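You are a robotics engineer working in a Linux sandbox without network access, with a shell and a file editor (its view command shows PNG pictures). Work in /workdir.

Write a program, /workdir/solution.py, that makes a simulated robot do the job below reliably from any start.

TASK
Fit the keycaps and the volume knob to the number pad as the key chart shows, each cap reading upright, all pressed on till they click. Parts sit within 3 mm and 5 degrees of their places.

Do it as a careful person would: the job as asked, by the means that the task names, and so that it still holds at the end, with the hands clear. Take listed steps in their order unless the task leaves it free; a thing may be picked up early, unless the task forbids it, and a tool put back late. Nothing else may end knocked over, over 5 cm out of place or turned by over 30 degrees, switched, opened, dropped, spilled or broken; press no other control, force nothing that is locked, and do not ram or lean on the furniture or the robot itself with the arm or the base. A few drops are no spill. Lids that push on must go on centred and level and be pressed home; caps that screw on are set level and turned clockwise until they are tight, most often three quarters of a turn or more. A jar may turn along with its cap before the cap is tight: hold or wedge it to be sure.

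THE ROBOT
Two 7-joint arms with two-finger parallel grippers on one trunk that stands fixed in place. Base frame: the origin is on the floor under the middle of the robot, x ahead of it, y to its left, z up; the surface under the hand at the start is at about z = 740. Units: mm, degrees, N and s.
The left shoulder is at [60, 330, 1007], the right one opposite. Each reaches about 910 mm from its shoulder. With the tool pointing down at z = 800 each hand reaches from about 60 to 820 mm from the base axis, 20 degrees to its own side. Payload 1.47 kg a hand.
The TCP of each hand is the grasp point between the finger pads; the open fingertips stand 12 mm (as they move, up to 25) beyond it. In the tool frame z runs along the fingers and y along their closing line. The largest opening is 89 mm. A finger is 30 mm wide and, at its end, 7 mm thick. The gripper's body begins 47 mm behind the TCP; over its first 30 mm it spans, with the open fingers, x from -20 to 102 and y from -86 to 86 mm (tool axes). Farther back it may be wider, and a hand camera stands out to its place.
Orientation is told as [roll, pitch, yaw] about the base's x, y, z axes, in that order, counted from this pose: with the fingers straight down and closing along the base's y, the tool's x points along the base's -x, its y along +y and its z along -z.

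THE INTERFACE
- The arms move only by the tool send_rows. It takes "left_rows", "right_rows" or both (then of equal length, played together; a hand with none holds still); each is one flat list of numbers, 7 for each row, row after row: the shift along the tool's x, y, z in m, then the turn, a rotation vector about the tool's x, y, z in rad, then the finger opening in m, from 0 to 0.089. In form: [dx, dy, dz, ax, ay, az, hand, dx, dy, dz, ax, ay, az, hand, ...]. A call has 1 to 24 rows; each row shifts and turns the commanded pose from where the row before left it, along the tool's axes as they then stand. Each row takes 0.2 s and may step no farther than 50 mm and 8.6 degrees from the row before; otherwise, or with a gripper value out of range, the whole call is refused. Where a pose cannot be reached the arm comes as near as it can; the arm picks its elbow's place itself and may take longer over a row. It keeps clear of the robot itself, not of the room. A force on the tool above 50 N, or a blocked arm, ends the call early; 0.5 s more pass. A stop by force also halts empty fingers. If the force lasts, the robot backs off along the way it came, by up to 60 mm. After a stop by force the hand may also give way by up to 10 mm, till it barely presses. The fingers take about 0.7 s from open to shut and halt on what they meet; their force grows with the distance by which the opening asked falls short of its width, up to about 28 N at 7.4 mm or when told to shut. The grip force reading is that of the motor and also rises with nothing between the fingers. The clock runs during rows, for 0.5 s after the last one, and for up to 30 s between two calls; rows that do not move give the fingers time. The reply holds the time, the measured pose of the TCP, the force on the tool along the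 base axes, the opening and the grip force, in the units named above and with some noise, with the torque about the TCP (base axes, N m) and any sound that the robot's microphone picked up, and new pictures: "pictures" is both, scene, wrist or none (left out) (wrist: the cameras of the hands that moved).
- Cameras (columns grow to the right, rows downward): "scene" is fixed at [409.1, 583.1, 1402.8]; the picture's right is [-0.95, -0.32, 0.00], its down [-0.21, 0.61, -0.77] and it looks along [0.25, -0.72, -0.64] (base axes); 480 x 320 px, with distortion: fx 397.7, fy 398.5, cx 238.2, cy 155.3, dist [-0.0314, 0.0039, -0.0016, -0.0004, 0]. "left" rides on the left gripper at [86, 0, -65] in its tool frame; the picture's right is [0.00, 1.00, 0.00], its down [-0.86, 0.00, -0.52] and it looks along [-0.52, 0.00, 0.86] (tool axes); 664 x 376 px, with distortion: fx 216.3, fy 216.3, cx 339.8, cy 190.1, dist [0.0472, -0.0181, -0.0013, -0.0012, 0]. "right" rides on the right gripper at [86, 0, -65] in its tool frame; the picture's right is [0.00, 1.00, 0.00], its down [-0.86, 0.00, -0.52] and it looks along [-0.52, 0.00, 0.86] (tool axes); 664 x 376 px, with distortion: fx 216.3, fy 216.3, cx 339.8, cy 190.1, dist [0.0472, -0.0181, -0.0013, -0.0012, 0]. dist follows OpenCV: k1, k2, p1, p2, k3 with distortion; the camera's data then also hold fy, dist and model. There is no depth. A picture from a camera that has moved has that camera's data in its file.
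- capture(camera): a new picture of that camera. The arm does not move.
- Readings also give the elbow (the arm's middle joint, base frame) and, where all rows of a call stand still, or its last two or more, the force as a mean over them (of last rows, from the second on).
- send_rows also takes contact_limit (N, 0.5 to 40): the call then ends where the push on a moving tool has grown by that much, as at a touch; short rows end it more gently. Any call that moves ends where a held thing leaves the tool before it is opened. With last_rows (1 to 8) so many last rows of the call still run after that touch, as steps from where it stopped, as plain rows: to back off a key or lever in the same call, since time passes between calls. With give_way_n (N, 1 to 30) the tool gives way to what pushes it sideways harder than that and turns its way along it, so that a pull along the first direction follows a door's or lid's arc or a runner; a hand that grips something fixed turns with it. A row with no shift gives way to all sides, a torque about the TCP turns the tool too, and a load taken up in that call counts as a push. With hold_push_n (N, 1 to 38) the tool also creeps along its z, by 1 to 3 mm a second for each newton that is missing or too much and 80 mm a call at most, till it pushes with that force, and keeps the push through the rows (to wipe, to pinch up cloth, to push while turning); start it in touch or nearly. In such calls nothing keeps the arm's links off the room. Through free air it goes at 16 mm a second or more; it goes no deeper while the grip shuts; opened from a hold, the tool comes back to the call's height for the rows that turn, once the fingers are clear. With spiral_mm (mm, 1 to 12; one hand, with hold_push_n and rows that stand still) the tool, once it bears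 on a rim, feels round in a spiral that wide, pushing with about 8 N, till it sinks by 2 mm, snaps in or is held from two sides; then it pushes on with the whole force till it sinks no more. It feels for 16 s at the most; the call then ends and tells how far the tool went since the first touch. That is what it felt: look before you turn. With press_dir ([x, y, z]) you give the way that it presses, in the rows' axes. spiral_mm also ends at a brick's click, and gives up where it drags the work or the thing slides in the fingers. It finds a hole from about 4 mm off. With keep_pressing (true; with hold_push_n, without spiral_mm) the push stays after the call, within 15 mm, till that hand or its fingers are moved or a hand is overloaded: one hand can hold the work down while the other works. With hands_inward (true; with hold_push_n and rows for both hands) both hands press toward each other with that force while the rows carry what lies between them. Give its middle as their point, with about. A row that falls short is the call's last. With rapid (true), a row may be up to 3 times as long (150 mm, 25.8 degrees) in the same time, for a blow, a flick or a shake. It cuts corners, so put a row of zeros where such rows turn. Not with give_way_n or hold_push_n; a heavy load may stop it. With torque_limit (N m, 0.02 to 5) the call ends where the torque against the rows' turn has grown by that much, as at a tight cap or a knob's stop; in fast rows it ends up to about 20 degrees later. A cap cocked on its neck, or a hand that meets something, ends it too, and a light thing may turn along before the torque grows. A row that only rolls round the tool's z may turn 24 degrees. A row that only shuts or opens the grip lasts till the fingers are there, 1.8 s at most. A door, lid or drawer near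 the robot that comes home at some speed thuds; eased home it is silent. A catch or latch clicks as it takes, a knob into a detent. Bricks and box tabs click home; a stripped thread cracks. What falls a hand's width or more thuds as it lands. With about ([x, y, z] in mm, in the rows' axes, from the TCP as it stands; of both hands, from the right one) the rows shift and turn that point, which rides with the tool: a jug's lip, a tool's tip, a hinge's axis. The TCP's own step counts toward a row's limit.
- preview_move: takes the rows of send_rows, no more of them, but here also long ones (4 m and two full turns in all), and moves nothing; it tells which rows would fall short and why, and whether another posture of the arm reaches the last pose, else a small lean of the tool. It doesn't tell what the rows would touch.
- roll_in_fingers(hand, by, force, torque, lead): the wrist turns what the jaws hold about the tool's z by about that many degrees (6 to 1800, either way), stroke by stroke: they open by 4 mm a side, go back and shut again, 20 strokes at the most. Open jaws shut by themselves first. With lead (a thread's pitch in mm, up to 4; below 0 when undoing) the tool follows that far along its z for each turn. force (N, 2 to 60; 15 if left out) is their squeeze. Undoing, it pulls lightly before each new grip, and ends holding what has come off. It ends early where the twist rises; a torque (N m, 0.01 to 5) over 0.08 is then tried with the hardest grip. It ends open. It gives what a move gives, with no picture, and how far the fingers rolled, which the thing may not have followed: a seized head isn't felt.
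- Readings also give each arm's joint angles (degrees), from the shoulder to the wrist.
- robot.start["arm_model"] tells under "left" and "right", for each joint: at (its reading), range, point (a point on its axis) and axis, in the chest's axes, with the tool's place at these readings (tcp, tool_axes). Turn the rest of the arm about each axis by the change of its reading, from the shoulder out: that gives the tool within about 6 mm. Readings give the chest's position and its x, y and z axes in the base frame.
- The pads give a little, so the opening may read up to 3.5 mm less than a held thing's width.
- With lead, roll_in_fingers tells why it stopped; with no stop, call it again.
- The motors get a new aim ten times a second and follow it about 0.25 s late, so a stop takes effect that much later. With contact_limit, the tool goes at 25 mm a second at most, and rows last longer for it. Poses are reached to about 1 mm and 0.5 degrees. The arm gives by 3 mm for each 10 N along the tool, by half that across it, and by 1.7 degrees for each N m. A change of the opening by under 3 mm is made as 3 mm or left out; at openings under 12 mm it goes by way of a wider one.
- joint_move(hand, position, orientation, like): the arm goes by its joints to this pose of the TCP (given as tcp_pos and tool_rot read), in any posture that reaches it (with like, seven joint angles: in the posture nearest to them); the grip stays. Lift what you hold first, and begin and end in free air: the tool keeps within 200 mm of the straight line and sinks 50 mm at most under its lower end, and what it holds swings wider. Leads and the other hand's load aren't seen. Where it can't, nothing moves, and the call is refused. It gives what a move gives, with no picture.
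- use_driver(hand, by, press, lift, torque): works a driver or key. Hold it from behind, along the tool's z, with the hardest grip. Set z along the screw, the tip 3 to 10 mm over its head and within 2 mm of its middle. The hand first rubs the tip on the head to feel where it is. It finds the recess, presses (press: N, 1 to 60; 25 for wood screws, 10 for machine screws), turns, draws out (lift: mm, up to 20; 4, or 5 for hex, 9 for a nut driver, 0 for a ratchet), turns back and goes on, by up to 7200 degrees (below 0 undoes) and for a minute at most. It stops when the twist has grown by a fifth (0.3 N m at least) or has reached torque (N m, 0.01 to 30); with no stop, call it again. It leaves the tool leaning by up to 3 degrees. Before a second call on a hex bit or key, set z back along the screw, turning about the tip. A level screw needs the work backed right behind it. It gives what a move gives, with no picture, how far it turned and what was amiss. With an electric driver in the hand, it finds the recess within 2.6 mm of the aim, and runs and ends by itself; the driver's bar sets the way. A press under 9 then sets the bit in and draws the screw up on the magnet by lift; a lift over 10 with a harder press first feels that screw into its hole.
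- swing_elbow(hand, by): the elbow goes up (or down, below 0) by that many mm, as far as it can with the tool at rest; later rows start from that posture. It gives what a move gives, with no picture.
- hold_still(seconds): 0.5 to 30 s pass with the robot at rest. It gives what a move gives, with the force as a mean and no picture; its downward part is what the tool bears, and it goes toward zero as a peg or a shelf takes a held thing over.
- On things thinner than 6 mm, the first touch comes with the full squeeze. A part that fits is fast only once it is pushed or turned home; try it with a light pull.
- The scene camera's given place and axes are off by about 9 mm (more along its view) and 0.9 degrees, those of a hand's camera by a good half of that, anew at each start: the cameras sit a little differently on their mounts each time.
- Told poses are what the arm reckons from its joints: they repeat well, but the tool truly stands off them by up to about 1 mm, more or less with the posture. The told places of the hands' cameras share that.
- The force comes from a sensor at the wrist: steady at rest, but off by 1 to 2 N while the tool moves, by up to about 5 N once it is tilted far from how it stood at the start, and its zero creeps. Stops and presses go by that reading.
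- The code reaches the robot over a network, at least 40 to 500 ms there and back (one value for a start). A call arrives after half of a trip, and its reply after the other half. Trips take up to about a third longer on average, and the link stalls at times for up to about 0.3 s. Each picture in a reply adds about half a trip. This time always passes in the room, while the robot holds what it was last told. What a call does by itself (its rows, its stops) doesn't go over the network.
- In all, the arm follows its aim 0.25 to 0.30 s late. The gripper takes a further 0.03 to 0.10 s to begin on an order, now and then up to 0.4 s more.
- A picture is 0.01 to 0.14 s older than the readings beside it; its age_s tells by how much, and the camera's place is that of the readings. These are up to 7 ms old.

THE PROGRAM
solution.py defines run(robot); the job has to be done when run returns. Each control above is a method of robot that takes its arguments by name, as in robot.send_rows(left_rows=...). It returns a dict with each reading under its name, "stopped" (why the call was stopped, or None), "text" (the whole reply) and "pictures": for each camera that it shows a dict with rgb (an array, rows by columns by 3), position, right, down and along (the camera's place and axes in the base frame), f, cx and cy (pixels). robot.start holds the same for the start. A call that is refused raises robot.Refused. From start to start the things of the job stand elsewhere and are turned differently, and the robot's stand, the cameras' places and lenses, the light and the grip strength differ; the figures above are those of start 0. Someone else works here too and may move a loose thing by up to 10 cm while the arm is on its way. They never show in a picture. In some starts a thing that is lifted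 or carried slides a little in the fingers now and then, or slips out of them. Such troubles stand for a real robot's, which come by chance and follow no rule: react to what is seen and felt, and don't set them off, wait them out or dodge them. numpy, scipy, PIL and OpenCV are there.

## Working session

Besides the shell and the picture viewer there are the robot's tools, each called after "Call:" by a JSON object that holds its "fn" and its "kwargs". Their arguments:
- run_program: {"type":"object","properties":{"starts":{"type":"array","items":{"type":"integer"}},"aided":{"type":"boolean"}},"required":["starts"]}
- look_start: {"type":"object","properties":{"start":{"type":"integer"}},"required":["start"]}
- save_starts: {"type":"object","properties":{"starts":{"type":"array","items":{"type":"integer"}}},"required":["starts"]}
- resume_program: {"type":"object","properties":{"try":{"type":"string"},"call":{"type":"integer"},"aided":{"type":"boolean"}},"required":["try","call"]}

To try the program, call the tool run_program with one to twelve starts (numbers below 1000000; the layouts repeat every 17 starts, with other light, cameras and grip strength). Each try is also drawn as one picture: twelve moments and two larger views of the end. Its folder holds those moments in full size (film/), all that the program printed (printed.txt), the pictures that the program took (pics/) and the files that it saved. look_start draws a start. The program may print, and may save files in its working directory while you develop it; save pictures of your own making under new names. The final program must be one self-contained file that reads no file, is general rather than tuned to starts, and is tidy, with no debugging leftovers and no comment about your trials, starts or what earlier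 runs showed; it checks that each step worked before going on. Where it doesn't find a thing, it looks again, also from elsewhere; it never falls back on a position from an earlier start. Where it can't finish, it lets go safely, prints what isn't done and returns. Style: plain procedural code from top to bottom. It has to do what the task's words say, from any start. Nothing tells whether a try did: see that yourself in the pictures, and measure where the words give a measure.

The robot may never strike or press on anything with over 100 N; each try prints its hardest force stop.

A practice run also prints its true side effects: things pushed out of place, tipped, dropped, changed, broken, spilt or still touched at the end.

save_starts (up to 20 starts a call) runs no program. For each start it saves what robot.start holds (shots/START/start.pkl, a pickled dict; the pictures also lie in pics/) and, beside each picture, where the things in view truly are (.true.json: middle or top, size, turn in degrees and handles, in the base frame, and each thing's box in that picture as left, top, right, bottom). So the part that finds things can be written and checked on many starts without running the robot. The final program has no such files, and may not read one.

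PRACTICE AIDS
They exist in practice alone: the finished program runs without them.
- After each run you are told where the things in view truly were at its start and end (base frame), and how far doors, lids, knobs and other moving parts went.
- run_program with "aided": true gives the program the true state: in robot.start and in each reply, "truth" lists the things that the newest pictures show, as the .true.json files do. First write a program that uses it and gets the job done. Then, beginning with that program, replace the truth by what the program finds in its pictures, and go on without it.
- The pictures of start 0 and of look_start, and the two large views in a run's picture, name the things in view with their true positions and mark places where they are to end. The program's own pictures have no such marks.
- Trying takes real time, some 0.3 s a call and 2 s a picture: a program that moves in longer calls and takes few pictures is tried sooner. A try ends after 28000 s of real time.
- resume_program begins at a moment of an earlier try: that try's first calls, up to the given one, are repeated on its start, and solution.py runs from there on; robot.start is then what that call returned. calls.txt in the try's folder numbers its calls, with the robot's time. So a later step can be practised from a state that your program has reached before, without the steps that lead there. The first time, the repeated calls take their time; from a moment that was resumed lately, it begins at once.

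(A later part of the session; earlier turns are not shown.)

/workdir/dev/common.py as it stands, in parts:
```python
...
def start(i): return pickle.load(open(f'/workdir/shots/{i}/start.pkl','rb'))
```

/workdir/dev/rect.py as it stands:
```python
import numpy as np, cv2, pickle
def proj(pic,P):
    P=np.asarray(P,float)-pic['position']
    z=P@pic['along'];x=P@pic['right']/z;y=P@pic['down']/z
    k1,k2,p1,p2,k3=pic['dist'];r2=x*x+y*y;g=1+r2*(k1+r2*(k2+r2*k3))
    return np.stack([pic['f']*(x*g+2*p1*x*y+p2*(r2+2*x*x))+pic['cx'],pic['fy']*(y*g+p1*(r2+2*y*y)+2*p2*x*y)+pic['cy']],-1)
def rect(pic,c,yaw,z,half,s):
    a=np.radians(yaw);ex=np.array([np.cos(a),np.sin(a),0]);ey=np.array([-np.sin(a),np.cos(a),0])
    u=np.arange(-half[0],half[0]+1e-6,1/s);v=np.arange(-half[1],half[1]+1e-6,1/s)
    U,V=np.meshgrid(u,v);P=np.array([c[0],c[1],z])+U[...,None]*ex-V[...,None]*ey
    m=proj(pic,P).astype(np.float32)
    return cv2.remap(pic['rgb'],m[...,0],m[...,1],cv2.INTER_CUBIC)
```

```bash
cd /workdir/runs/004_start10; grep -v "^    \[\"" printed.txt | cut -c1-230 | head -75; grep -c "out of reach" printed.txt
```

```text
t2.0 left cmd [ 350.  380. 1000.] got [350.0, 380.4, 999.2] [-0.1, 0.0, 0.1] F [0.3, -0.1, -0.1] T [0.01, 0.04, 0.0] w 88.9 0.0 stop None
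t4.3 right cmd [ 380. -380.  800.] got [379.5, -380.2, 800.2] [0.2, -0.1, -19.9] F [0.1, 0.1, -0.4] T [-0.01, 0.0, 0.0] w 88.9 0.1 stop None
t5.4 right cmd [ 380. -380.  800.] got [379.8, -380.2, 800.4] [0.1, -0.2, -19.9] F [0.1, 0.2, -0.5] T [-0.02, 0.01, 0.0] w 88.9 0.1 stop None
t7.4 right cmd [ 380. -380.  772.] got [380.4, -380.5, 772.3] [0.1, -0.1, -19.9] F [-0.3, 0.5, -0.4] T [-0.06, -0.05, 0.0] w 0.0 22.7 stop None
TOUCH 0
t9.7 right cmd [ 380. -380.  745.] got [380.4, -380.5, 764.2] [0.1, -0.1, -20.0] F [0.0, 0.2, 0.1] T [-0.04, 0.01, 0.0] w 0.0 23.1 stop stopped in row 8 (right hand): the force on the tool changed by as much as was asked; the comm
   held [380.2, -380.4, 764.2] [0.0, 0.3, 0.0] 0.0
t11.8 right cmd [ 380. -380.  775.] got [380.1, -380.2, 775.1] [0.1, -0.2, -19.9] F [-0.5, 0.2, -0.4] T [-0.02, -0.06, 0.0] w 0.0 22.8 stop None
t12.9 right cmd [ 380. -380.  775.] got [380.3, -380.2, 775.0] [0.1, -0.2, -20.0] F [-0.3, 0.1, -0.3] T [-0.01, -0.05, -0.01] w 0.0 22.9 stop None
t15.0 right cmd [ 380. -380.  772.] got [380.0, -380.3, 772.1] [0.1, -0.2, -20.0] F [-0.1, -0.1, -0.3] T [0.02, -0.01, 0.0] w 8.0 0.1 stop None
TOUCH 8
t17.4 right cmd [ 380. -380.  745.] got [380.1, -379.8, 764.8] [0.1, -0.1, -20.0] F [0.1, 0.2, 0.3] T [-0.02, 0.04, 0.0] w 8.0 0.0 stop stopped in row 9 (right hand): the force on the tool changed by as much as was asked; the comm
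   held [380.0, -379.9, 764.9] [0.3, 0.0, 0.0] 8.0
t19.6 right cmd [ 380. -380.  775.] got [379.6, -380.1, 775.1] [0.1, -0.1, -20.0] F [0.0, 0.7, -0.2] T [-0.1, -0.01, -0.01] w 8.0 0.1 stop None
t20.7 right cmd [ 380. -380.  775.] got [379.9, -380.2, 774.9] [0.1, -0.2, -20.0] F [0.1, 0.6, -0.2] T [-0.09, 0.02, -0.01] w 8.0 0.1 stop None
t22.8 right cmd [ 380. -380.  772.] got [380.2, -380.1, 772.4] [0.1, -0.2, -20.0] F [-0.3, 0.5, -0.2] T [-0.07, -0.04, 0.0] w 14.1 0.1 stop None
TOUCH 14
t25.0 right cmd [ 380. -380.  745.] got [380.0, -379.7, 765.2] [0.1, -0.1, -20.0] F [0.1, 0.0, -0.2] T [0.0, 0.02, 0.0] w 14.1 0.2 stop stopped in row 8 (right hand): the force on the tool changed by as much as was asked; the comm
   held [379.9, -379.7, 765.3] [0.3, -0.1, -0.1] 14.1
t27.1 right cmd [ 380. -380.  775.] got [380.6, -380.2, 774.9] [0.1, -0.2, -20.0] F [-0.3, 0.2, -0.4] T [-0.03, -0.04, 0.0] w 14.1 0.1 stop None
t28.2 right cmd [ 380. -380.  775.] got [380.6, -380.1, 774.8] [0.1, -0.2, -20.0] F [-0.2, 0.2, -0.3] T [-0.03, -0.03, 0.0] w 14.1 0.0 stop None
t30.1 right cmd [ 380. -380.  772.] got [379.8, -380.0, 771.9] [0.1, -0.1, -19.9] F [0.1, 0.0, -0.4] T [0.0, 0.02, 0.0] w 16.7 0.0 stop None
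TOUCH 17
t32.4 right cmd [ 380. -380.  745.] got [380.4, -380.0, 765.0] [0.1, -0.1, -20.0] F [-0.2, 0.4, 0.2] T [-0.06, -0.04, 0.0] w 16.7 0.1 stop stopped in row 8 (right hand): the force on the tool changed by as much as was asked; the c
   held [380.3, -380.0, 765.0] [0.1, 0.5, 0.1] 16.7
t34.5 right cmd [ 380. -380.  775.] got [380.0, -380.0, 774.8] [0.1, -0.1, -20.0] F [-0.2, 0.3, -0.1] T [-0.05, -0.02, -0.01] w 16.7 0.0 stop None
t35.6 right cmd [ 380. -380.  775.] got [380.2, -380.0, 774.8] [0.1, -0.2, -20.0] F [-0.2, 0.4, -0.1] T [-0.07, -0.02, -0.01] w 16.7 0.0 stop None
t37.7 right cmd [ 380. -380.  772.] got [380.2, -380.1, 771.8] [0.1, -0.2, -19.9] F [0.1, 0.3, 0.2] T [-0.05, 0.02, -0.01] w 22.0 0.1 stop None
TOUCH 22
t40.0 right cmd [ 380. -380.  745.] got [380.2, -380.0, 764.9] [0.1, -0.1, -20.0] F [0.4, 0.2, 0.0] T [-0.03, 0.02, -0.01] w 22.0 0.0 stop stopped in row 8 (right hand): the force on the tool changed by as much as was asked; the c
   held [380.1, -380.0, 765.0] [0.5, 0.0, 0.1] 22.0
t42.1 right cmd [ 380. -380.  775.] got [379.8, -379.8, 774.9] [0.1, -0.1, -20.0] F [-0.2, -0.2, -0.3] T [0.03, -0.03, -0.01] w 22.0 0.1 stop None
t43.2 right cmd [ 380. -380.  775.] got [380.1, -379.9, 774.9] [0.1, -0.2, -19.9] F [-0.1, 0.0, -0.3] T [0.01, -0.01, -0.01] w 22.0 0.1 stop None
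t45.3 right cmd [ 380. -380.  772.] got [380.2, -380.0, 772.0] [0.1, -0.2, -19.9] F [-0.4, 0.6, 0.0] T [-0.09, -0.06, -0.01] w 30.0 0.1 stop None
TOUCH 30
t47.6 right cmd [ 380. -380.  745.] got [379.8, -380.4, 764.8] [0.1, -0.1, -20.0] F [-0.3, 0.4, -0.2] T [-0.05, -0.06, 0.0] w 30.0 0.1 stop stopped in row 8 (right hand): the force on the tool changed by as much as was asked; the 
   held [379.7, -380.3, 764.8] [-0.3, 0.3, -0.3] 30.0
t49.7 right cmd [ 380. -380.  775.] got [379.3, -380.4, 774.8] [0.1, -0.1, -20.0] F [-0.5, 0.6, -0.3] T [-0.08, -0.06, -0.01] w 30.0 0.1 stop None
t50.9 right cmd [ 380. -380.  775.] got [379.7, -380.4, 775.0] [0.1, -0.2, -20.0] F [-0.4, 0.6, -0.3] T [-0.09, -0.06, -0.01] w 30.0 0.0 stop None
t53.0 right cmd [ 380. -380.  772.] got [379.9, -380.1, 771.8] [0.1, -0.2, -20.0] F [-0.4, 0.3, 0.0] T [-0.04, -0.05, -0.01] w 50.2 0.1 stop None
TOUCH 50
t55.6 right cmd [ 380. -380.  745.] got [380.1, -379.8, 762.9] [0.1, -0.1, -19.9] F [0.0, 0.1, 0.0] T [-0.02, 0.0, -0.01] w 50.2 0.1 stop stopped in row 10 (right hand): the force on the tool changed by as much as was asked; the c
   held [380.1, -379.8, 762.9] [0.0, -0.1, 0.3] 50.2
t57.7 right cmd [ 380. -380.  775.] got [379.9, -380.1, 774.8] [0.1, -0.2, -20.0] F [-0.3, 0.2, -0.1] T [-0.03, -0.03, -0.01] w 50.2 0.0 stop None
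t58.8 right cmd [ 380. -380.  775.] got [380.1, -380.1, 774.7] [0.1, -0.2, -20.0] F [-0.1, 0.3, -0.3] T [-0.05, -0.01, -0.01] w 50.2 0.1 stop None
t61.0 right cmd [ 380. -380.  772.] got [380.0, -380.1, 771.6] [0.1, -0.2, -20.0] F [0.0, 0.3, -0.3] T [-0.04, 0.0, -0.01] w 69.9 0.0 stop None
TOUCH 70
t64.3 right cmd [ 380. -380.  745.] got [380.9, -380.3, 758.4] [0.1, -0.1, -20.0] F [-0.1, 0.1, 0.6] T [-0.02, 0.0, 0.01] w 69.9 0.1 stop stopped in row 13 (right hand): the force on the tool changed by as much as was asked; the c
   held [379.7, -380.0, 758.5] [-0.4, 0.4, 0.2] 69.9
t66.4 right cmd [ 380. -380.  775.] got [381.1, -380.4, 775.4] [0.1, -0.2, -20.0] F [0.5, 0.5, 0.2] T [-0.08, 0.07, 0.0] w 69.9 0.0 stop None
t67.5 right cmd [ 380. -380.  775.] got [381.1, -380.4, 775.3] [0.1, -0.2, -20.0] F [0.2, 0.4, 0.1] T [-0.06, 0.03, -0.01] w 69.9 0.1 stop None
t69.6 right cmd [ 380. -380.  772.] got [381.0, -380.3, 772.1] [0.1, -0.2, -20.0] F [0.3, 0.1, -0.1] T [-0.01, 0.04, 0.0] w 88.9 0.1 stop None
TOUCH 89
t73.9 right cmd [ 380. -380.  745.] got [380.9, -380.2, 752.3] [0.1, -0.1, -20.0] F [-0.3, 0.0, 0.5] T [-0.02, -0.03, 0.0] w 88.9 0.1 stop stopped in row 18 (right hand): the force on the tool changed by as much as was asked; the 
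   held [380.9, -380.2, 752.3] [0.0, -0.2, 0.5] 88.9
t76.0 right cmd [ 380. -380.  775.] got [378.9, -379.7, 775.1] [0.1, -0.2, -19.9] F [-0.3, 0.4, -0.3] T [-0.05, -0.04, 0.0] w 88.9 0.1 stop None
t77.2 right cmd [ 380. -380.  775.] got [379.3, -379.8, 775.1] [0.1, -0.2, -20.0] F [-0.1, 0.2, -0.4] T [-0.03, -0.02, 0.0] w 88.9 0.1 stop None
t79.3 right cmd [ 485. -106.  880.] got [484.4, -105.3, 879.0] [-0.2, 0.2, 9.9] F [0.1, 0.3, 0.0] T [-0.04, 0.0, 0.0] w 88.9 0.1 stop None
t80.4 right cmd [ 485. -106.  880.] got [484.1, -105.8, 878.9] [-0.2, 0.0, 9.9] F [0.1, 0.3, 0.1] T [-0.03, 0.01, -0.01] w 88.9 0.1 stop None
t81.5 right cmd [544.1 -95.6 850. ] got [543.4, -94.8, 848.2] [-0.2, 0.3, 10.0] F [-0.4, 0.3, -0.1] T [-0.02, -0.05, 0.0] w 88.9 0.1 stop None
t82.7 right cmd [544.1 -95.6 850. ] got [543.1, -95.2, 848.6] [-0.2, 0.1, 10.0] F [-0.2, -0.1, 0.1] T [0.02, -0.03, 0.0] w 88.9 0.1 stop None
t84.2 right cmd [553.9 -93.8 800. ] got [553.0, -92.8, 798.3] [-0.2, 0.1, 10.0] F [-0.2, 0.4, 0.0] T [-0.05, -0.02, 0.0] w 88.9 0.0 stop None
t85.3 right cmd [553.9 -93.8 800. ] got [553.1, -93.2, 798.5] [-0.2, 0.0, 10.0] F [-0.2, 0.3, 0.0] T [-0.04, -0.03, 0.0] w 88.9 0.0 stop None
t86.7 right cmd [ 504.7 -102.5  800. ] got [503.7, -102.8, 798.9] [-0.2, -0.1, 9.9] F [0.0, -0.1, 0.0] T [0.01, 0.01, 0.0] w 88.9 0.0 stop None
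t87.8 right cmd [ 504.7 -102.5  800. ] got [503.9, -102.5, 798.8] [-0.2, 0.1, 9.9] F [0.0, 0.1, -0.1] T [-0.01, 0.01, -0.01] w 88.9 0.1 stop None
t90.0 right cmd [ 534.1 -140.4  850. ] got [533.4, -140.4, 848.7] [-0.2, -0.1, -35.1] F [0.3, 0.0, 0.2] T [0.01, 0.05, 0.0] w 88.9 0.1 stop None
t91.1 right cmd [ 534.1 -140.4  850. ] got [533.2, -140.1, 848.5] [-0.2, -0.1, -34.9] F [0.1, 0.1, 0.2] T [-0.01, 0.02, 0.0] w 88.9 0.0 stop None
t92.5 right cmd [ 542.3 -146.2  800. ] got [541.9, -145.2, 798.8] [-0.3, 0.0, -34.9] F [0.0, 0.7, -0.2] T [-0.09, 0.0, 0.0] w 88.9 0.0 stop None
t93.6 right cmd [ 542.3 -146.2  800. ] got [541.9, -145.7, 799.0] [-0.2, -0.1, -34.9] F [-0.1, 0.6, -0.2] T [-0.09, -0.01, 0.0] w 88.9 0.1 stop None
t95.1 right cmd [ 501.4 -117.5  800. ] got [500.2, -117.7, 798.9] [-0.3, -0.2, -34.9] F [-0.2, 0.6, 0.1] T [-0.06, -0.03, -0.01] w 88.9 0.1 stop None
t96.2 right cmd [ 501.4 -117.5  800. ] got [500.5, -117.8, 798.8] [-0.3, -0.1, -34.9] F [0.1, 0.4, 0.3] T [-0.05, 0.02, -0.01] w 88.9 0.0 stop None
t98.7 right cmd [ 489.2 -165.9  850. ] got [488.3, -165.6, 848.1] [-0.3, -0.1, -86.0] F [0.4, 0.1, -0.1] T [-0.01, 0.07, -0.01] w 88.9 0.0 stop None
t99.8 right cmd [ 489.2 -165.9  850. ] got [488.6, -165.2, 848.3] [-0.3, -0.1, -85.9] F [0.2, 0.2, -0.1] T [-0.03, 0.03, -0.01] w 88.9 0.1 stop None
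t101.3 right cmd [ 489.9 -175.8  800. ] got [489.4, -175.4, 798.6] [-0.3, -0.1, -85.9] F [-0.4, 0.4, 0.2] T [-0.05, -0.05, 0.0] w 88.9 0.1 stop None
t102.5 right cmd [ 489.9 -175.8  800. ] got [489.2, -175.4, 798.9] [-0.3, -0.1, -85.9] F [-0.3, 0.4, 0.0] T [-0.04, -0.04, -0.01] w 88.9 0.0 stop None
0
```

```bash
cd /workdir; grep "stopped in row" runs/004_start10/printed.txt | sed -n 1,2p | cut -c100-900; cat > dev/v1.py <<'EOF'
import sys; sys.path.insert(0,'/workdir/dev')
from rect import *
import glob
fs=sorted(glob.glob('/workdir/runs/004_start10/snap*pad.pkl'))
ims=[]
for k in [7,10,16,4]:
    d=pickle.load(open(fs[k],'rb'))
    im=d['pic']['rgb'][0:260,190:490]
    im=(255*(im/255)**.6).astype(np.uint8)
    ims.append(cv2.resize(im,None,fx=2.5,fy=2.5,interpolation=cv2.INTER_CUBIC)[...,::-1])
cv2.imwrite('/workdir/v/a.png',np.vstack([np.hstack(ims[:2]),np.hstack(ims[2:])]))
print(d['pic']['age_s'],d['pic']['position'],d['last']['right_tcp_pos'],d['last']['right_tool_rot'])
EOF
python3 dev/v1.py
```

```text
T [-0.04, 0.01, 0.0] w 0.0 23.1 stop stopped in row 8 (right hand): the force on the tool changed by as much as was asked; the commanded pose now lies on the row's line, as far along as the tool got
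nd): the force on the tool changed by as much as was asked; the commanded pose now lies on the row's line, as far along as the tool got"]
0.051 [471.3 -95.6 863.6] [541.9, -145.7, 799.0] [-0.2, -0.1, -34.9]
```

View /workdir/v/a.png

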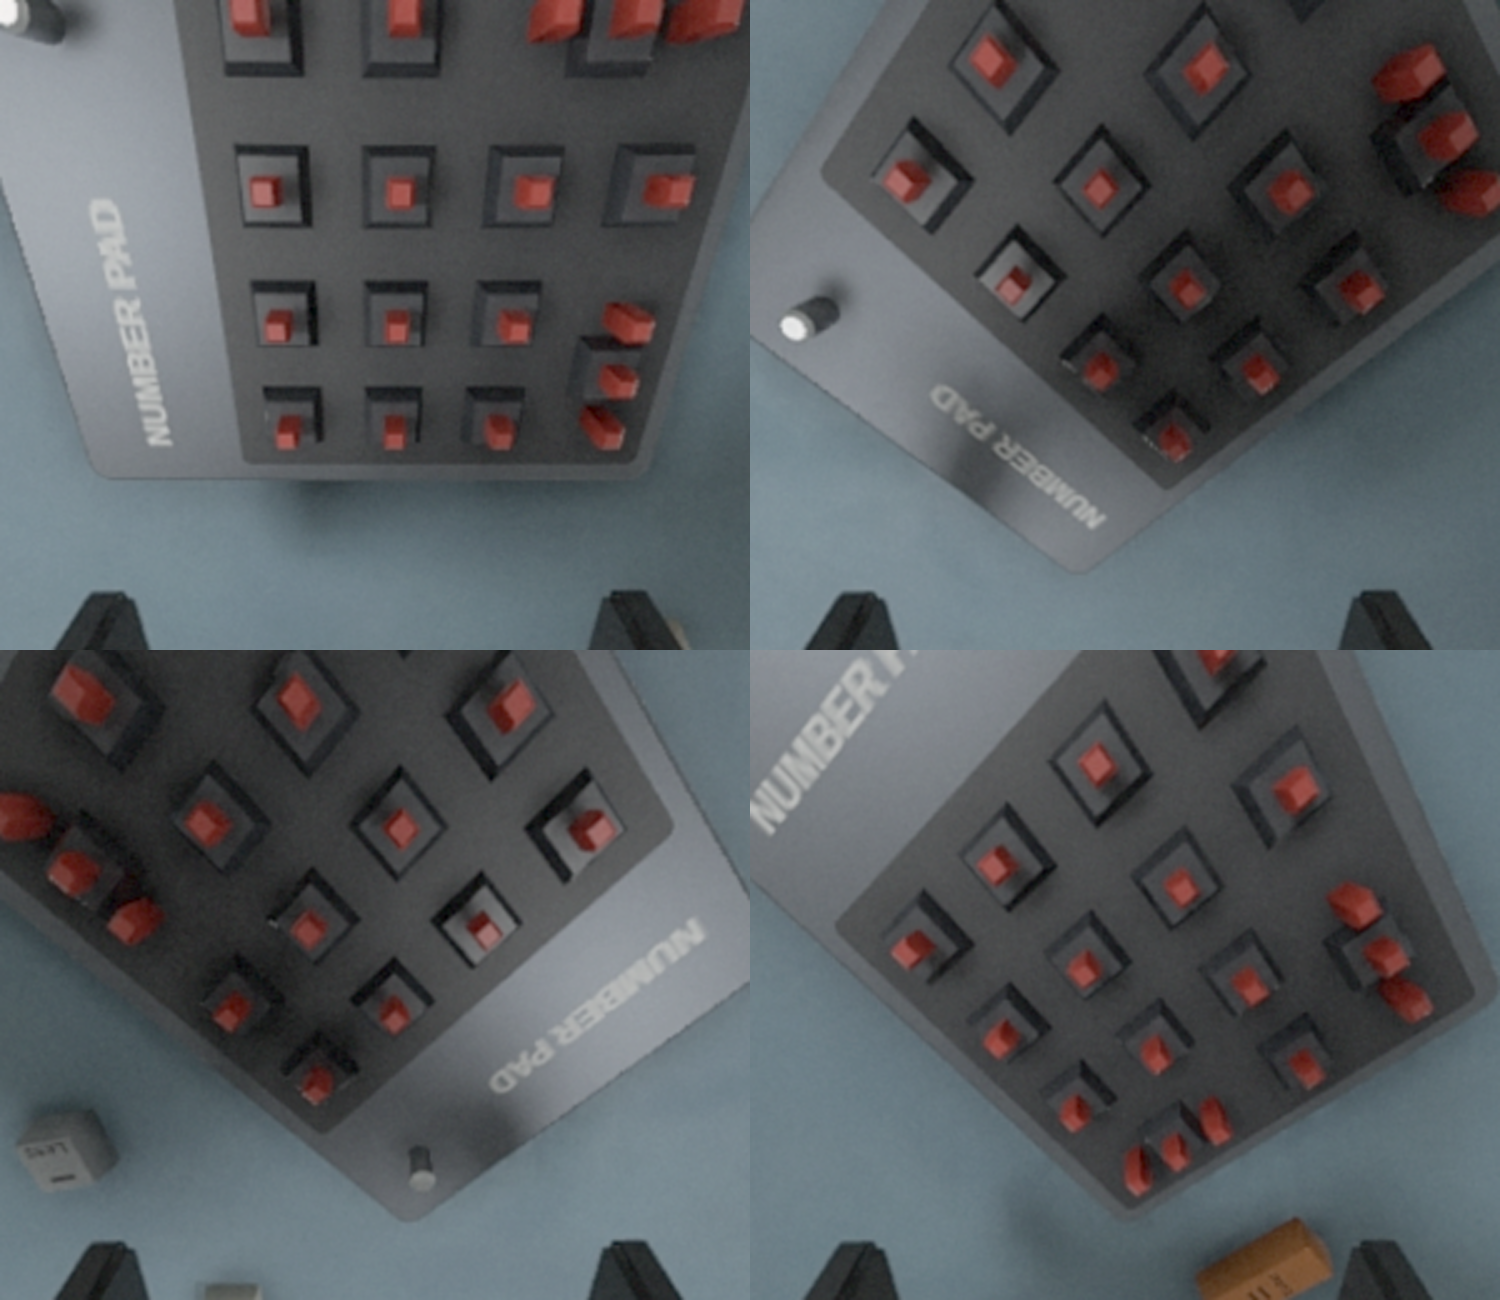

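```bash
cd /workdir; cat > dev/fit1.py <<'EOF'
import sys; sys.path.insert(0,'/workdir/dev')
from rect import *
import glob
from scipy.spatial.transform import Rotation as Rot
from scipy.optimize import least_squares
from scipy.ndimage import map_coordinates
np.set_printoptions(precision=2,suppress=True,linewidth=200)
fs=sorted(glob.glob('/workdir/runs/004_start10/snap*pad.pkl'))
pics=[pickle.load(open(f,'rb'))['pic'] for f in fs]
def corr(pic,c):
    A=np.array([pic['right'],pic['down'],pic['along']]).T
    U,_,Vt=np.linalg.svd(A);A=U@Vt
    B=A@Rot.from_rotvec(np.radians(c[3:6])).as_matrix()
    return dict(pic,position=pic['position']+A@c[:3],right=B[:,0],down=B[:,1],along=B[:,2])
def W(q,P):
    a=np.radians(q[3]);R=np.array([[np.cos(a),-np.sin(a),0],[np.sin(a),np.cos(a),0],[0,0,1]])
    return np.asarray(P)@R.T+q[:3]
def redness(rgb):
    f=rgb.astype(np.float32); return f[...,0]-(f[...,1]+f[...,2])/2
blobs=[]
for p in pics:
    f=cv2.GaussianBlur(p['rgb'].astype(np.float32),(0,0),.7)
    m=(f[...,0]>1.6*f[...,1]+5)&(f[...,0]>1.6*f[...,2]+5)
    n,l,st,ce=cv2.connectedComponentsWithStats(m.astype(np.uint8))
    blobs.append(ce[1:][st[1:,4]>8])
cells=[(i,j) for j in (0,1) for i in range(4)]+[(0,2),(1,2),(2,2),(2,3)]
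def stems(g): return np.array([[(i-1.5)*g[0],g[1]-j*g[0],g[2]] for i,j in cells])
x=np.r_[np.zeros(6),485,-106,740,94,22,18,24.]
for it,thr in enumerate([25,15,8,4,2,2]):
    obs=[]
    for p,b in zip(pics,blobs):
        u=proj(corr(p,x[:6]),W(x[6:10],stems(x[10:])))
        D=np.linalg.norm(u[:,None]-b[None],axis=2);j=D.argmin(1);ok=(D.min(1)<thr)&(u[:,1]>15)
        obs.append((ok,b[j[ok]]))
    def res(x):
        r=[(proj(corr(p,x[:6]),W(x[6:10],stems(x[10:])))[ok]-b).ravel() for p,(ok,b) in zip(pics,obs)]
        return np.r_[np.concatenate(r),(x[8]-740)*100,(x[11]-18)*100]
    s=least_squares(res,x,loss='soft_l1');x=s.x
    print(x,len(s.fun),s.fun.std())
for p,(ok,b) in zip(pics,obs):
    r=proj(corr(p,x[:6]),W(x[6:10],stems(x[10:])))[ok]-b
    print(ok.sum(),r.mean(0),r.std(0))
pickle.dump(x,open('/workdir/dev/x10.pkl','wb'))
ims=[]
for k,z in [(0,15),(6,15),(12,15),(18,15)]:
    im=rect(corr(pics[k],x[:6]),x[6:8],x[9],740+z,(60,75),5)
    im=(255*(im/255)**.6).astype(np.uint8)
    for xx in range(-60,61,10): im[::4,(xx+60)*5]=(255,255,0)
    for y in range(-70,71,10): im[(y+75)*5,::4]=(255,255,0)
    ims.append(im[...,::-1])
cv2.imwrite('/workdir/v/a.png',np.vstack([np.hstack(ims[:2]),np.hstack(ims[2:])]))
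EOF
python3 dev/fit1.py
```

```text
[  -0.43    0.4    -1.65   -0.16    0.75   -0.09  484.68 -106.41  740.     94.48   22.01   18.     23.47] 582 0.5334018909792715
[  -0.43    0.4    -1.65   -0.16    0.75   -0.09  484.68 -106.41  740.     94.48   22.01   18.     23.47] 582 0.5334018909792715
[  -0.43    0.4    -1.65   -0.16    0.75   -0.09  484.68 -106.41  740.     94.48   22.01   18.     23.47] 582 0.5334018909792715
[  -0.43    0.4    -1.65   -0.16    0.75   -0.09  484.68 -106.41  740.     94.48   22.01   18.     23.47] 582 0.5334018909792715
[  -0.46    0.4    -1.66   -0.17    0.76   -0.1   484.7  -106.41  740.     94.48   22.     18.     23.5 ] 572 0.49595741436201063
[  -0.49    0.42   -1.69   -0.17    0.77   -0.11  484.7  -106.41  740.     94.48   22.     18.     23.54] 570 0.4893155070688667
12 [-0.66  0.65] [0.24 0.16]
12 [-0.26 -0.06] [0.36 0.13]
12 [-0.34 -0.12] [0.27 0.36]
12 [-0.26  0.24] [0.15 0.17]
11 [ 0.05 -0.03] [0.27 0.21]
12 [ 0.05 -0.22] [0.17 0.18]
12 [-0.18 -0.29] [0.15 0.15]
10 [-0.02 -0.33] [0.23 0.15]
12 [-0.27 -0.66] [0.14 0.33]
12 [-0.   -0.29] [0.16 0.28]
11 [-0.84 -0.25] [0.23 0.24]
12 [0.01 0.26] [0.19 0.34]
11 [-0.18  0.34] [0.16 0.2 ]
11 [-0.02  0.22] [0.29 0.37]
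12 [-0.23  0.54] [0.2  0.36]
12 [ 0.19 -0.1 ] [0.23 0.29]
11 [0.33 0.15] [0.47 0.45]
12 [ 0.1 -0.1] [0.24 0.28]
12 [-0.08 -0.65] [0.2  0.18]
9 [0.14 0.32] [0.26 0.13]
12 [0.33 0.  ] [0.28 0.48]
12 [ 0.95 -0.53] [0.18 0.29]
11 [0.9  0.81] [0.33 0.3 ]
12 [0.15 0.26] [0.28 0.22]
7 [1.46 0.35] [0.28 0.32]
```

View /workdir/v/a.png

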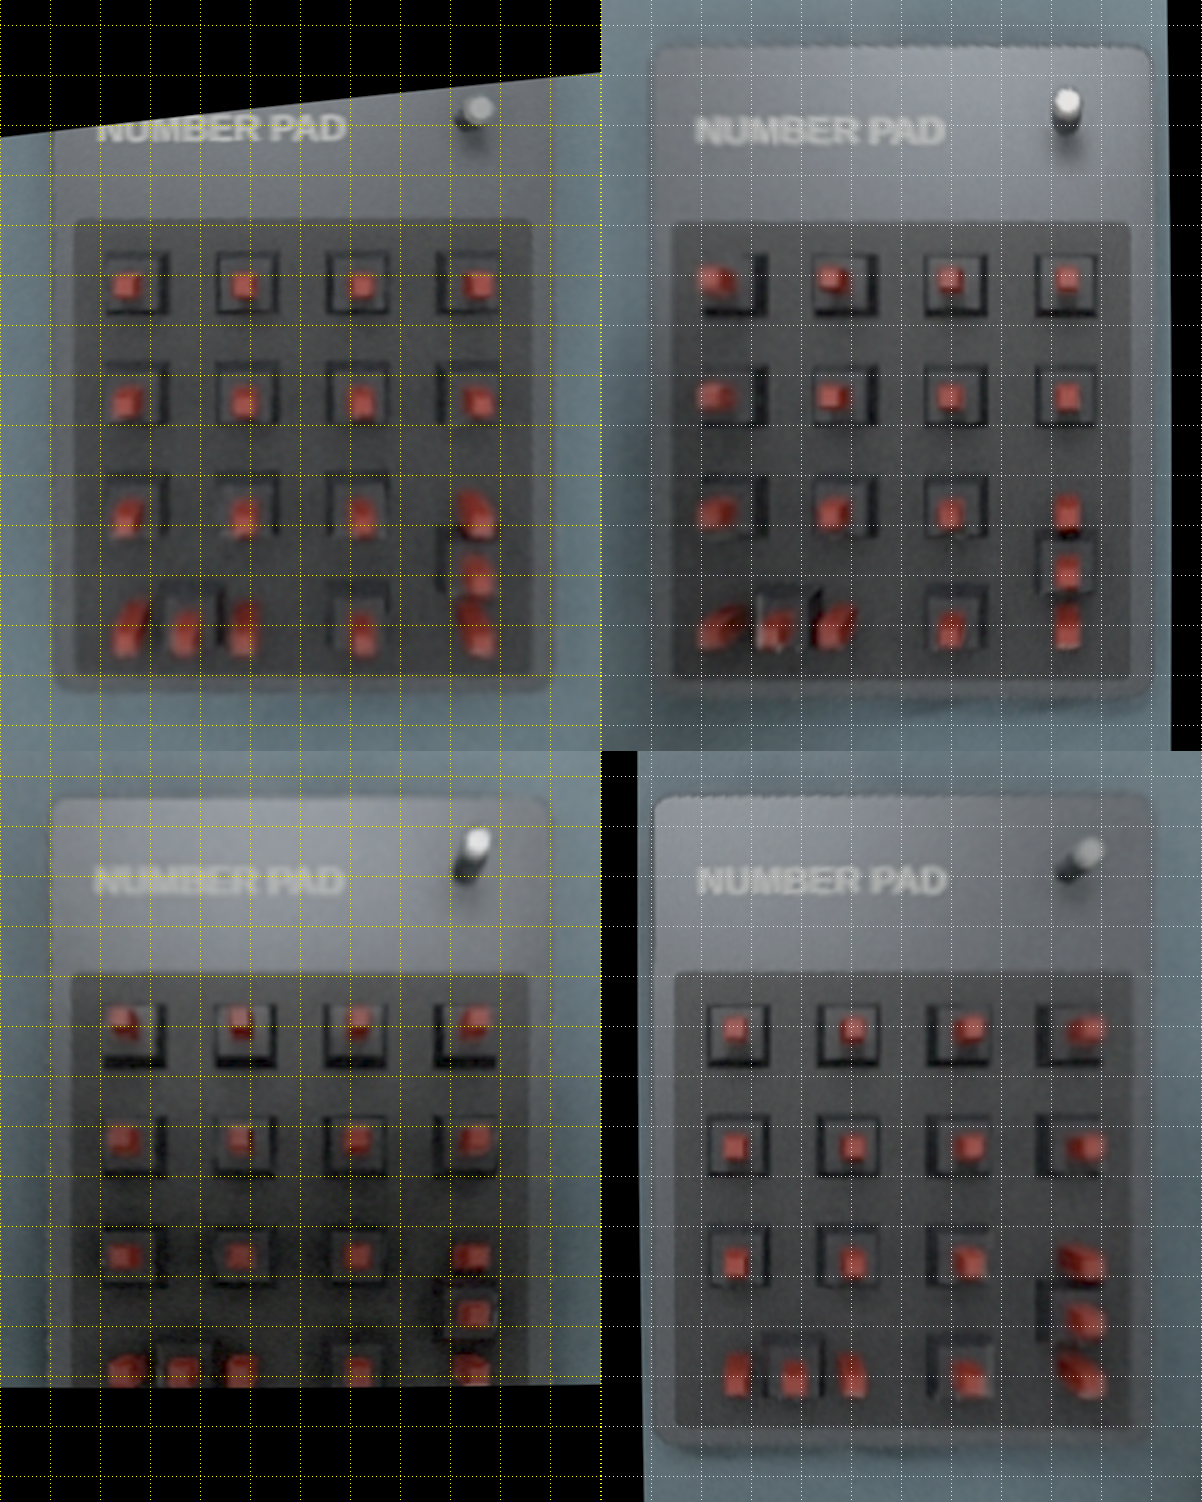

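```bash
cd /workdir; cat > dev/base1.py <<'EOF'
import numpy as np, cv2, pickle, json
from scipy.spatial.transform import Rotation as Rot

R0 = np.diag([-1.0, 1.0, -1.0])
def rot_of(rpy):
    return Rot.from_euler('xyz', rpy, degrees=True).as_matrix() @ R0
def tool(yaw, lean=0.0):
    return Rot.from_euler('ZY', [yaw, -lean], degrees=True).as_matrix() @ R0

class S: pass

def init(robot):
    S.robot = robot; S.last = robot.start
    S.cmd = {h: [np.array(robot.start[h+'_tcp_pos'], float), rot_of(robot.start[h+'_tool_rot']), robot.start[h+'_grip_width']] for h in ('left','right')}
    S.n = 0

def sync(h):
    S.cmd[h][0] = np.array(S.last[h+'_tcp_pos'], float); S.cmd[h][1] = rot_of(S.last[h+'_tool_rot'])

def rows_to(h, p, R, w, step=45.0, ang=8.0, minrows=1):
    p0, Ra, w0 = S.cmd[h]
    rv = Rot.from_matrix(Ra.T @ R).as_rotvec()
    n = int(max(minrows, np.ceil(np.linalg.norm(p-p0)/step), np.ceil(np.degrees(np.linalg.norm(rv))/ang)))
    rows = []; Rc = Ra
    for i in range(n):
        d = Rc.T @ ((p-p0)/n)
        rows.append(list(d/1000)+list(rv/n)+[w/1000])
        Rc = Rc @ Rot.from_rotvec(rv/n).as_matrix()
    return rows

def report(h, tag=''):
    r = S.last
    extra = [l[:200] for l in r['text'].split('\n') if not l.startswith(('time','left_','right_','chest','left joints','right joints','stopped in'))]
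    print('t%.1f'%r['time'], tag, 'got', r[h+'_tcp_pos'], r[h+'_tool_rot'], 'F', r[h+'_contact_force'], 'T', r[h+'_ft_torque'], 'w', r[h+'_grip_width'], r[h+'_grip_force'], 'STOP' if r['stopped'] else '', extra or '')

def move(h, p=None, R=None, w=None, step=45.0, minrows=1, still=0, quiet=False, **kw):
    p = S.cmd[h][0] if p is None else np.array(p, float)
    R = S.cmd[h][1] if R is None else R
    w = S.cmd[h][2] if w is None else w
    rows = rows_to(h, p, R, w, step, minrows=minrows) + [[0]*6+[w/1000]]*still
    for i in range(0, len(rows), 24):
        flat = [float(x) for r in rows[i:i+24] for x in r]
        S.last = S.robot.send_rows(**{h+'_rows': flat}, pictures='none', **kw)
        if S.last['stopped']: break
    S.cmd[h] = [p, R, w]
    r = S.last
    if not quiet: report(h, 'cmd '+str(np.round(p,1)))
    if r['stopped']: sync(h)
    return r

def go(h, p, R=None, w=None):
    R = S.cmd[h][1] if R is None else R
    move(h, p, R, w, still=2, quiet=True); sync(h)
    move(h, p, R, w, still=1, quiet=True)

def snap(h, tag=''):
    r = S.robot.capture(camera=h)
    pickle.dump({'pic': r['pictures'][h], 'last': {k:v for k,v in S.last.items() if k!='pictures'}, 'truth': r.get('truth')}, open('snap_%03d_%s.pkl'%(S.n,tag),'wb'))
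    S.n += 1
    return r
def W(q,P):
    a=np.radians(q[3]);R=np.array([[np.cos(a),-np.sin(a),0],[np.sin(a),np.cos(a),0],[0,0,1]])
    return np.asarray(P)@R.T+q[:3]
def tell(r,*names):
    for t in r['truth']:
        if t['name'].split()[0] in names: print('   TRUTH',t)
EOF
cat > dev/ex3.py <<'EOF'

def run(robot):
    init(robot)
    T = {t['name']: t for t in robot.start['truth']}
    pad = np.array([484.7,-106.4,740,94.48])
    h='right'
    move('left', [350, 380, 1000], tool(0))
    c=T['four keycap']['centre']
    go(h,[c[0],c[1],850],tool(-80),30)
    go(h,[c[0],c[1],800],tool(-167),30); snap(h,'pre')
    go(h,[c[0],c[1],772]); snap(h,'pre2')
    move(h,w=0,still=3); snap(h,'grasp')
    go(h,[c[0],c[1],815]); tell(snap(h,'lift'),'four')
    go(h,W(pad,[-33,-4,75]),tool(-80))
    go(h,W(pad,[-33,-4,65]),tool(4.48)); tell(snap(h,'hover'),'four')
    for dx,dy in [(4,0),(-4,0),(0,4),(0,-4),(3,0),(-3,0),(0,3),(0,-3),(2,0),(-2,0),(0,2),(0,-2),(1,0),(-1,0),(0,1),(0,-1),(0,0)]:
        go(h,W(pad,[-33+dx,-4+dy,62]),tool(4.48))
        print('PROBE',dx,dy)
        move(h,W(pad,[-33+dx,-4+dy,45]),step=1.0,contact_limit=3)
        if (dx,dy) in [(4,0),(0,2),(0,0)]: tell(snap(h,'probe'),'four','number')
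        if (dx,dy)!=(0,0): move(h,S.cmd[h][0]+[0,0,8],step=3,quiet=True)
    for i in range(12):
        move(h,S.cmd[h][0]-[0,0,.7],still=2)
    tell(snap(h,'deep'),'four','number')
    move(h,w=24,still=2)
    go(h,S.cmd[h][0]+[0,0,25]); tell(snap(h,'rel'),'four','number')
    move(h,w=0,still=3)
    go(h,W(pad,[-33,-4,68]))
    move(h,W(pad,[-33,-4,45]),step=1.0,contact_limit=3)
    for i in range(14):
        r=move(h,S.cmd[h][0]-[0,0,.8],still=2)
        if r[h+'_contact_force'][2]>35: break
    go(h,S.cmd[h][0]+[0,0,35]); move(h,w=89,still=3); tell(snap(h,'end'),'four','number')
EOF
cat dev/base1.py dev/ex3.py > solution.py
```

```text
(no output)
```

Call:
{"fn": "run_program", "kwargs": {"starts": [10], "aided": true}}

```text
start 10: the program ran to its end; ended at 189 s after 128 calls; force stops 0; side effects: none; picture: runs/005_start10/film.png
truly, at the start (base frame, mm): number pad middle [485.0, -106.0, 754.0], turned 94.0 degrees; volume knob middle [737.0, -175.0, 747.0], turned -100.0 degrees; seven keycap middle [643.0, -42.0, 746.0], turned -75.0 degrees; eight keycap middle [416.0, 10.0, 746.0], turned -40.0 degrees; nine keycap middle [583.0, -219.0, 746.0], turned -1.0 degrees; minus keycap middle [487.0, -4.0, 746.0], turned 62.0 degrees; four keycap middle [565.0, -20.0, 746.0], turned -77.0 degrees; five keycap middle [488.0, 148.0, 746.0], turned -142.0 degrees; six keycap middle [696.0, -236.0, 746.0], turned -40.0 degrees; plus keycap middle [708.0, -76.0, 746.0], turned -159.0 degrees; one keycap middle [735.0, -286.0, 746.0], turned -107.0 degrees; two keycap middle [728.0, 182.0, 746.0], turned 98.0 degrees; three keycap middle [643.0, -198.0, 746.0], turned 0.0 degrees; enter keycap middle [601.0, -132.0, 746.0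], turned -174.0 degrees; zero keycap middle [432.0, 115.0, 746.0], turned -109.0 degrees; point keycap middle [676.0, 160.0, 746.0], turned 151.0 degrees
truly, at the end (base frame, mm): number pad middle [485.0, -106.0, 754.0], turned 94.0 degrees; volume knob middle [737.0, -175.0, 747.0], turned -100.0 degrees; seven keycap middle [643.0, -42.0, 746.0], turned -75.0 degrees; eight keycap middle [416.0, 10.0, 746.0], turned -40.0 degrees; nine keycap middle [583.0, -219.0, 746.0], turned -1.0 degrees; minus keycap middle [487.0, -4.0, 746.0], turned 62.0 degrees; four keycap middle [492.0, -139.0, 765.0], turned 95.0 degrees; five keycap middle [488.0, 148.0, 746.0], turned -142.0 degrees; six keycap middle [696.0, -236.0, 746.0], turned -40.0 degrees; plus keycap middle [708.0, -76.0, 746.0], turned -159.0 degrees; one keycap middle [735.0, -286.0, 746.0], turned -107.0 degrees; two keycap middle [728.0, 182.0, 746.0], turned 98.0 degrees; three keycap middle [643.0, -198.0, 746.0], turned 0.0 degrees; enter keycap middle [601.0, -132.0, 746.0], turned -174.0 degrees; zero keycap middle [432.0, 115.0, 746.0], turned -109.0 degrees; point keycap middle [676.0, 160.0, 746.0], turned 151.0 degrees
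91.2, -138.3, 807.8] [0.1, 0.1, 4.3] F [0.0, 0.4, -0.1] T [-0.05, 0.0, -0.01] w 0.0 22.6  
t165.1 cmd [ 491.3 -139.   785. ] got [491.3, -139.1, 795.2] [0.1, 0.1, 4.3] F [-0.1, 0.3, 0.5] T [-0.03, -0.03, 0.0] w 0.0 21.8 STOP 
t166.4 cmd [ 491.3 -139.1  794.4] got [491.4, -139.0, 795.1] [0.1, 0.1, 4.3] F [-0.8, -0.1, 2.6] T [-0.03, -0.02, -0.01] w 0.0 22.2  
t167.7 cmd [ 491.3 -139.1  793.6] got [491.4, -139.0, 795.0] [0.1, 0.1, 4.3] F [-1.8, -0.6, 4.9] T [-0.04, 0.01, 0.0] w 0.0 22.1  
t169.0 cmd [ 491.3 -139.1  792.8] got [491.4, -139.0, 795.0] [0.1, 0.1, 4.3] F [-1.8, -0.4, 5.0] T [-0.06, 0.0, 0.0] w 0.0 21.7  
t170.3 cmd [ 491.3 -139.1  792. ] got [491.4, -139.0, 795.0] [0.1, 0.1, 4.3] F [-2.8, -1.0, 7.3] T [-0.04, 0.03, 0.0] w 0.0 21.7  
t171.7 cmd [ 491.3 -139.1  791.2] got [491.4, -139.0, 794.9] [0.1, 0.2, 4.3] F [-3.9, -1.4, 9.3] T [-0.06, 0.05, 0.0] w 0.0 22.0  
t173.0 cmd [ 491.3 -139.1  790.4] got [491.4, -139.0, 794.9] [0.1, 0.2, 4.3] F [-4.9, -1.7, 11.7] T [-0.08, 0.08, 0.0] w 0.0 21.6  
t174.3 cmd [ 491.3 -139.1  789.6] got [491.4, -139.0, 794.9] [0.1, 0.2, 4.3] F [-5.0, -1.8, 11.6] T [-0.08, 0.08, 0.0] w 0.0 22.1  
t175.6 cmd [ 491.3 -139.1  788.8] got [491.4, -139.0, 794.9] [0.2, 0.2, 4.3] F [-6.0, -2.2, 14.0] T [-0.11, 0.09, 0.0] w 0.0 22.3  
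t176.9 cmd [ 491.3 -139.1  788. ] got [491.4, -138.9, 794.8] [0.2, 0.2, 4.3] F [-6.9, -2.7, 16.0] T [-0.1, 0.13, 0.0] w 0.0 21.8  
t178.3 cmd [ 491.3 -139.1  787.2] got [491.4, -138.9, 794.8] [0.2, 0.2, 4.3] F [-8.2, -3.2, 19.3] T [-0.12, 0.16, 0.01] w 0.0 22.2  
t179.6 cmd [ 491.3 -139.1  786.4] got [491.4, -138.9, 794.8] [0.2, 0.2, 4.3] F [-7.9, -3.0, 19.0] T [-0.11, 0.15, 0.0] w 0.0 21.8  
t180.9 cmd [ 491.3 -139.1  785.6] got [491.5, -138.8, 794.8] [0.2, 0.2, 4.3] F [-9.1, -3.6, 21.1] T [-0.12, 0.17, 0.01] w 0.0 22.2  
t182.3 cmd [ 491.3 -139.1  784.8] got [491.5, -138.8, 794.8] [0.2, 0.2, 4.3] F [-9.9, -4.0, 22.9] T [-0.13, 0.2, 0.0] w 0.0 22.3  
t183.6 cmd [ 491.3 -139.1  784. ] got [491.5, -138.7, 794.8] [0.2, 0.2, 4.3] F [-10.7, -4.4, 24.9] T [-0.12, 0.24, 0.0] w 0.0 22.4  
t188.2 cmd [ 491.3 -139.1  819. ] got [491.3, -138.9, 819.5] [0.1, 0.1, 4.4] F [0.4, 0.1, 0.1] T [-0.01, 0.06, 0.0] w 88.9 0.1  
   TRUTH {'name': 'number pad', 'centre': [485.0, -106.0, 754.0], 'size': [102.0, 132.0, 28.0], 'yaw': 94.0, 'tilt': 0, 'foot_top_z': [740.0, 768.0]}
   TRUTH {'name': 'four keycap', 'centre': [492.0, -139.0, 765.0], 'size': [17.0, 17.0, 12.0], 'yaw': 95.0, 'tilt': 0, 'foot_top_z': [759.0, 771.0]}
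```

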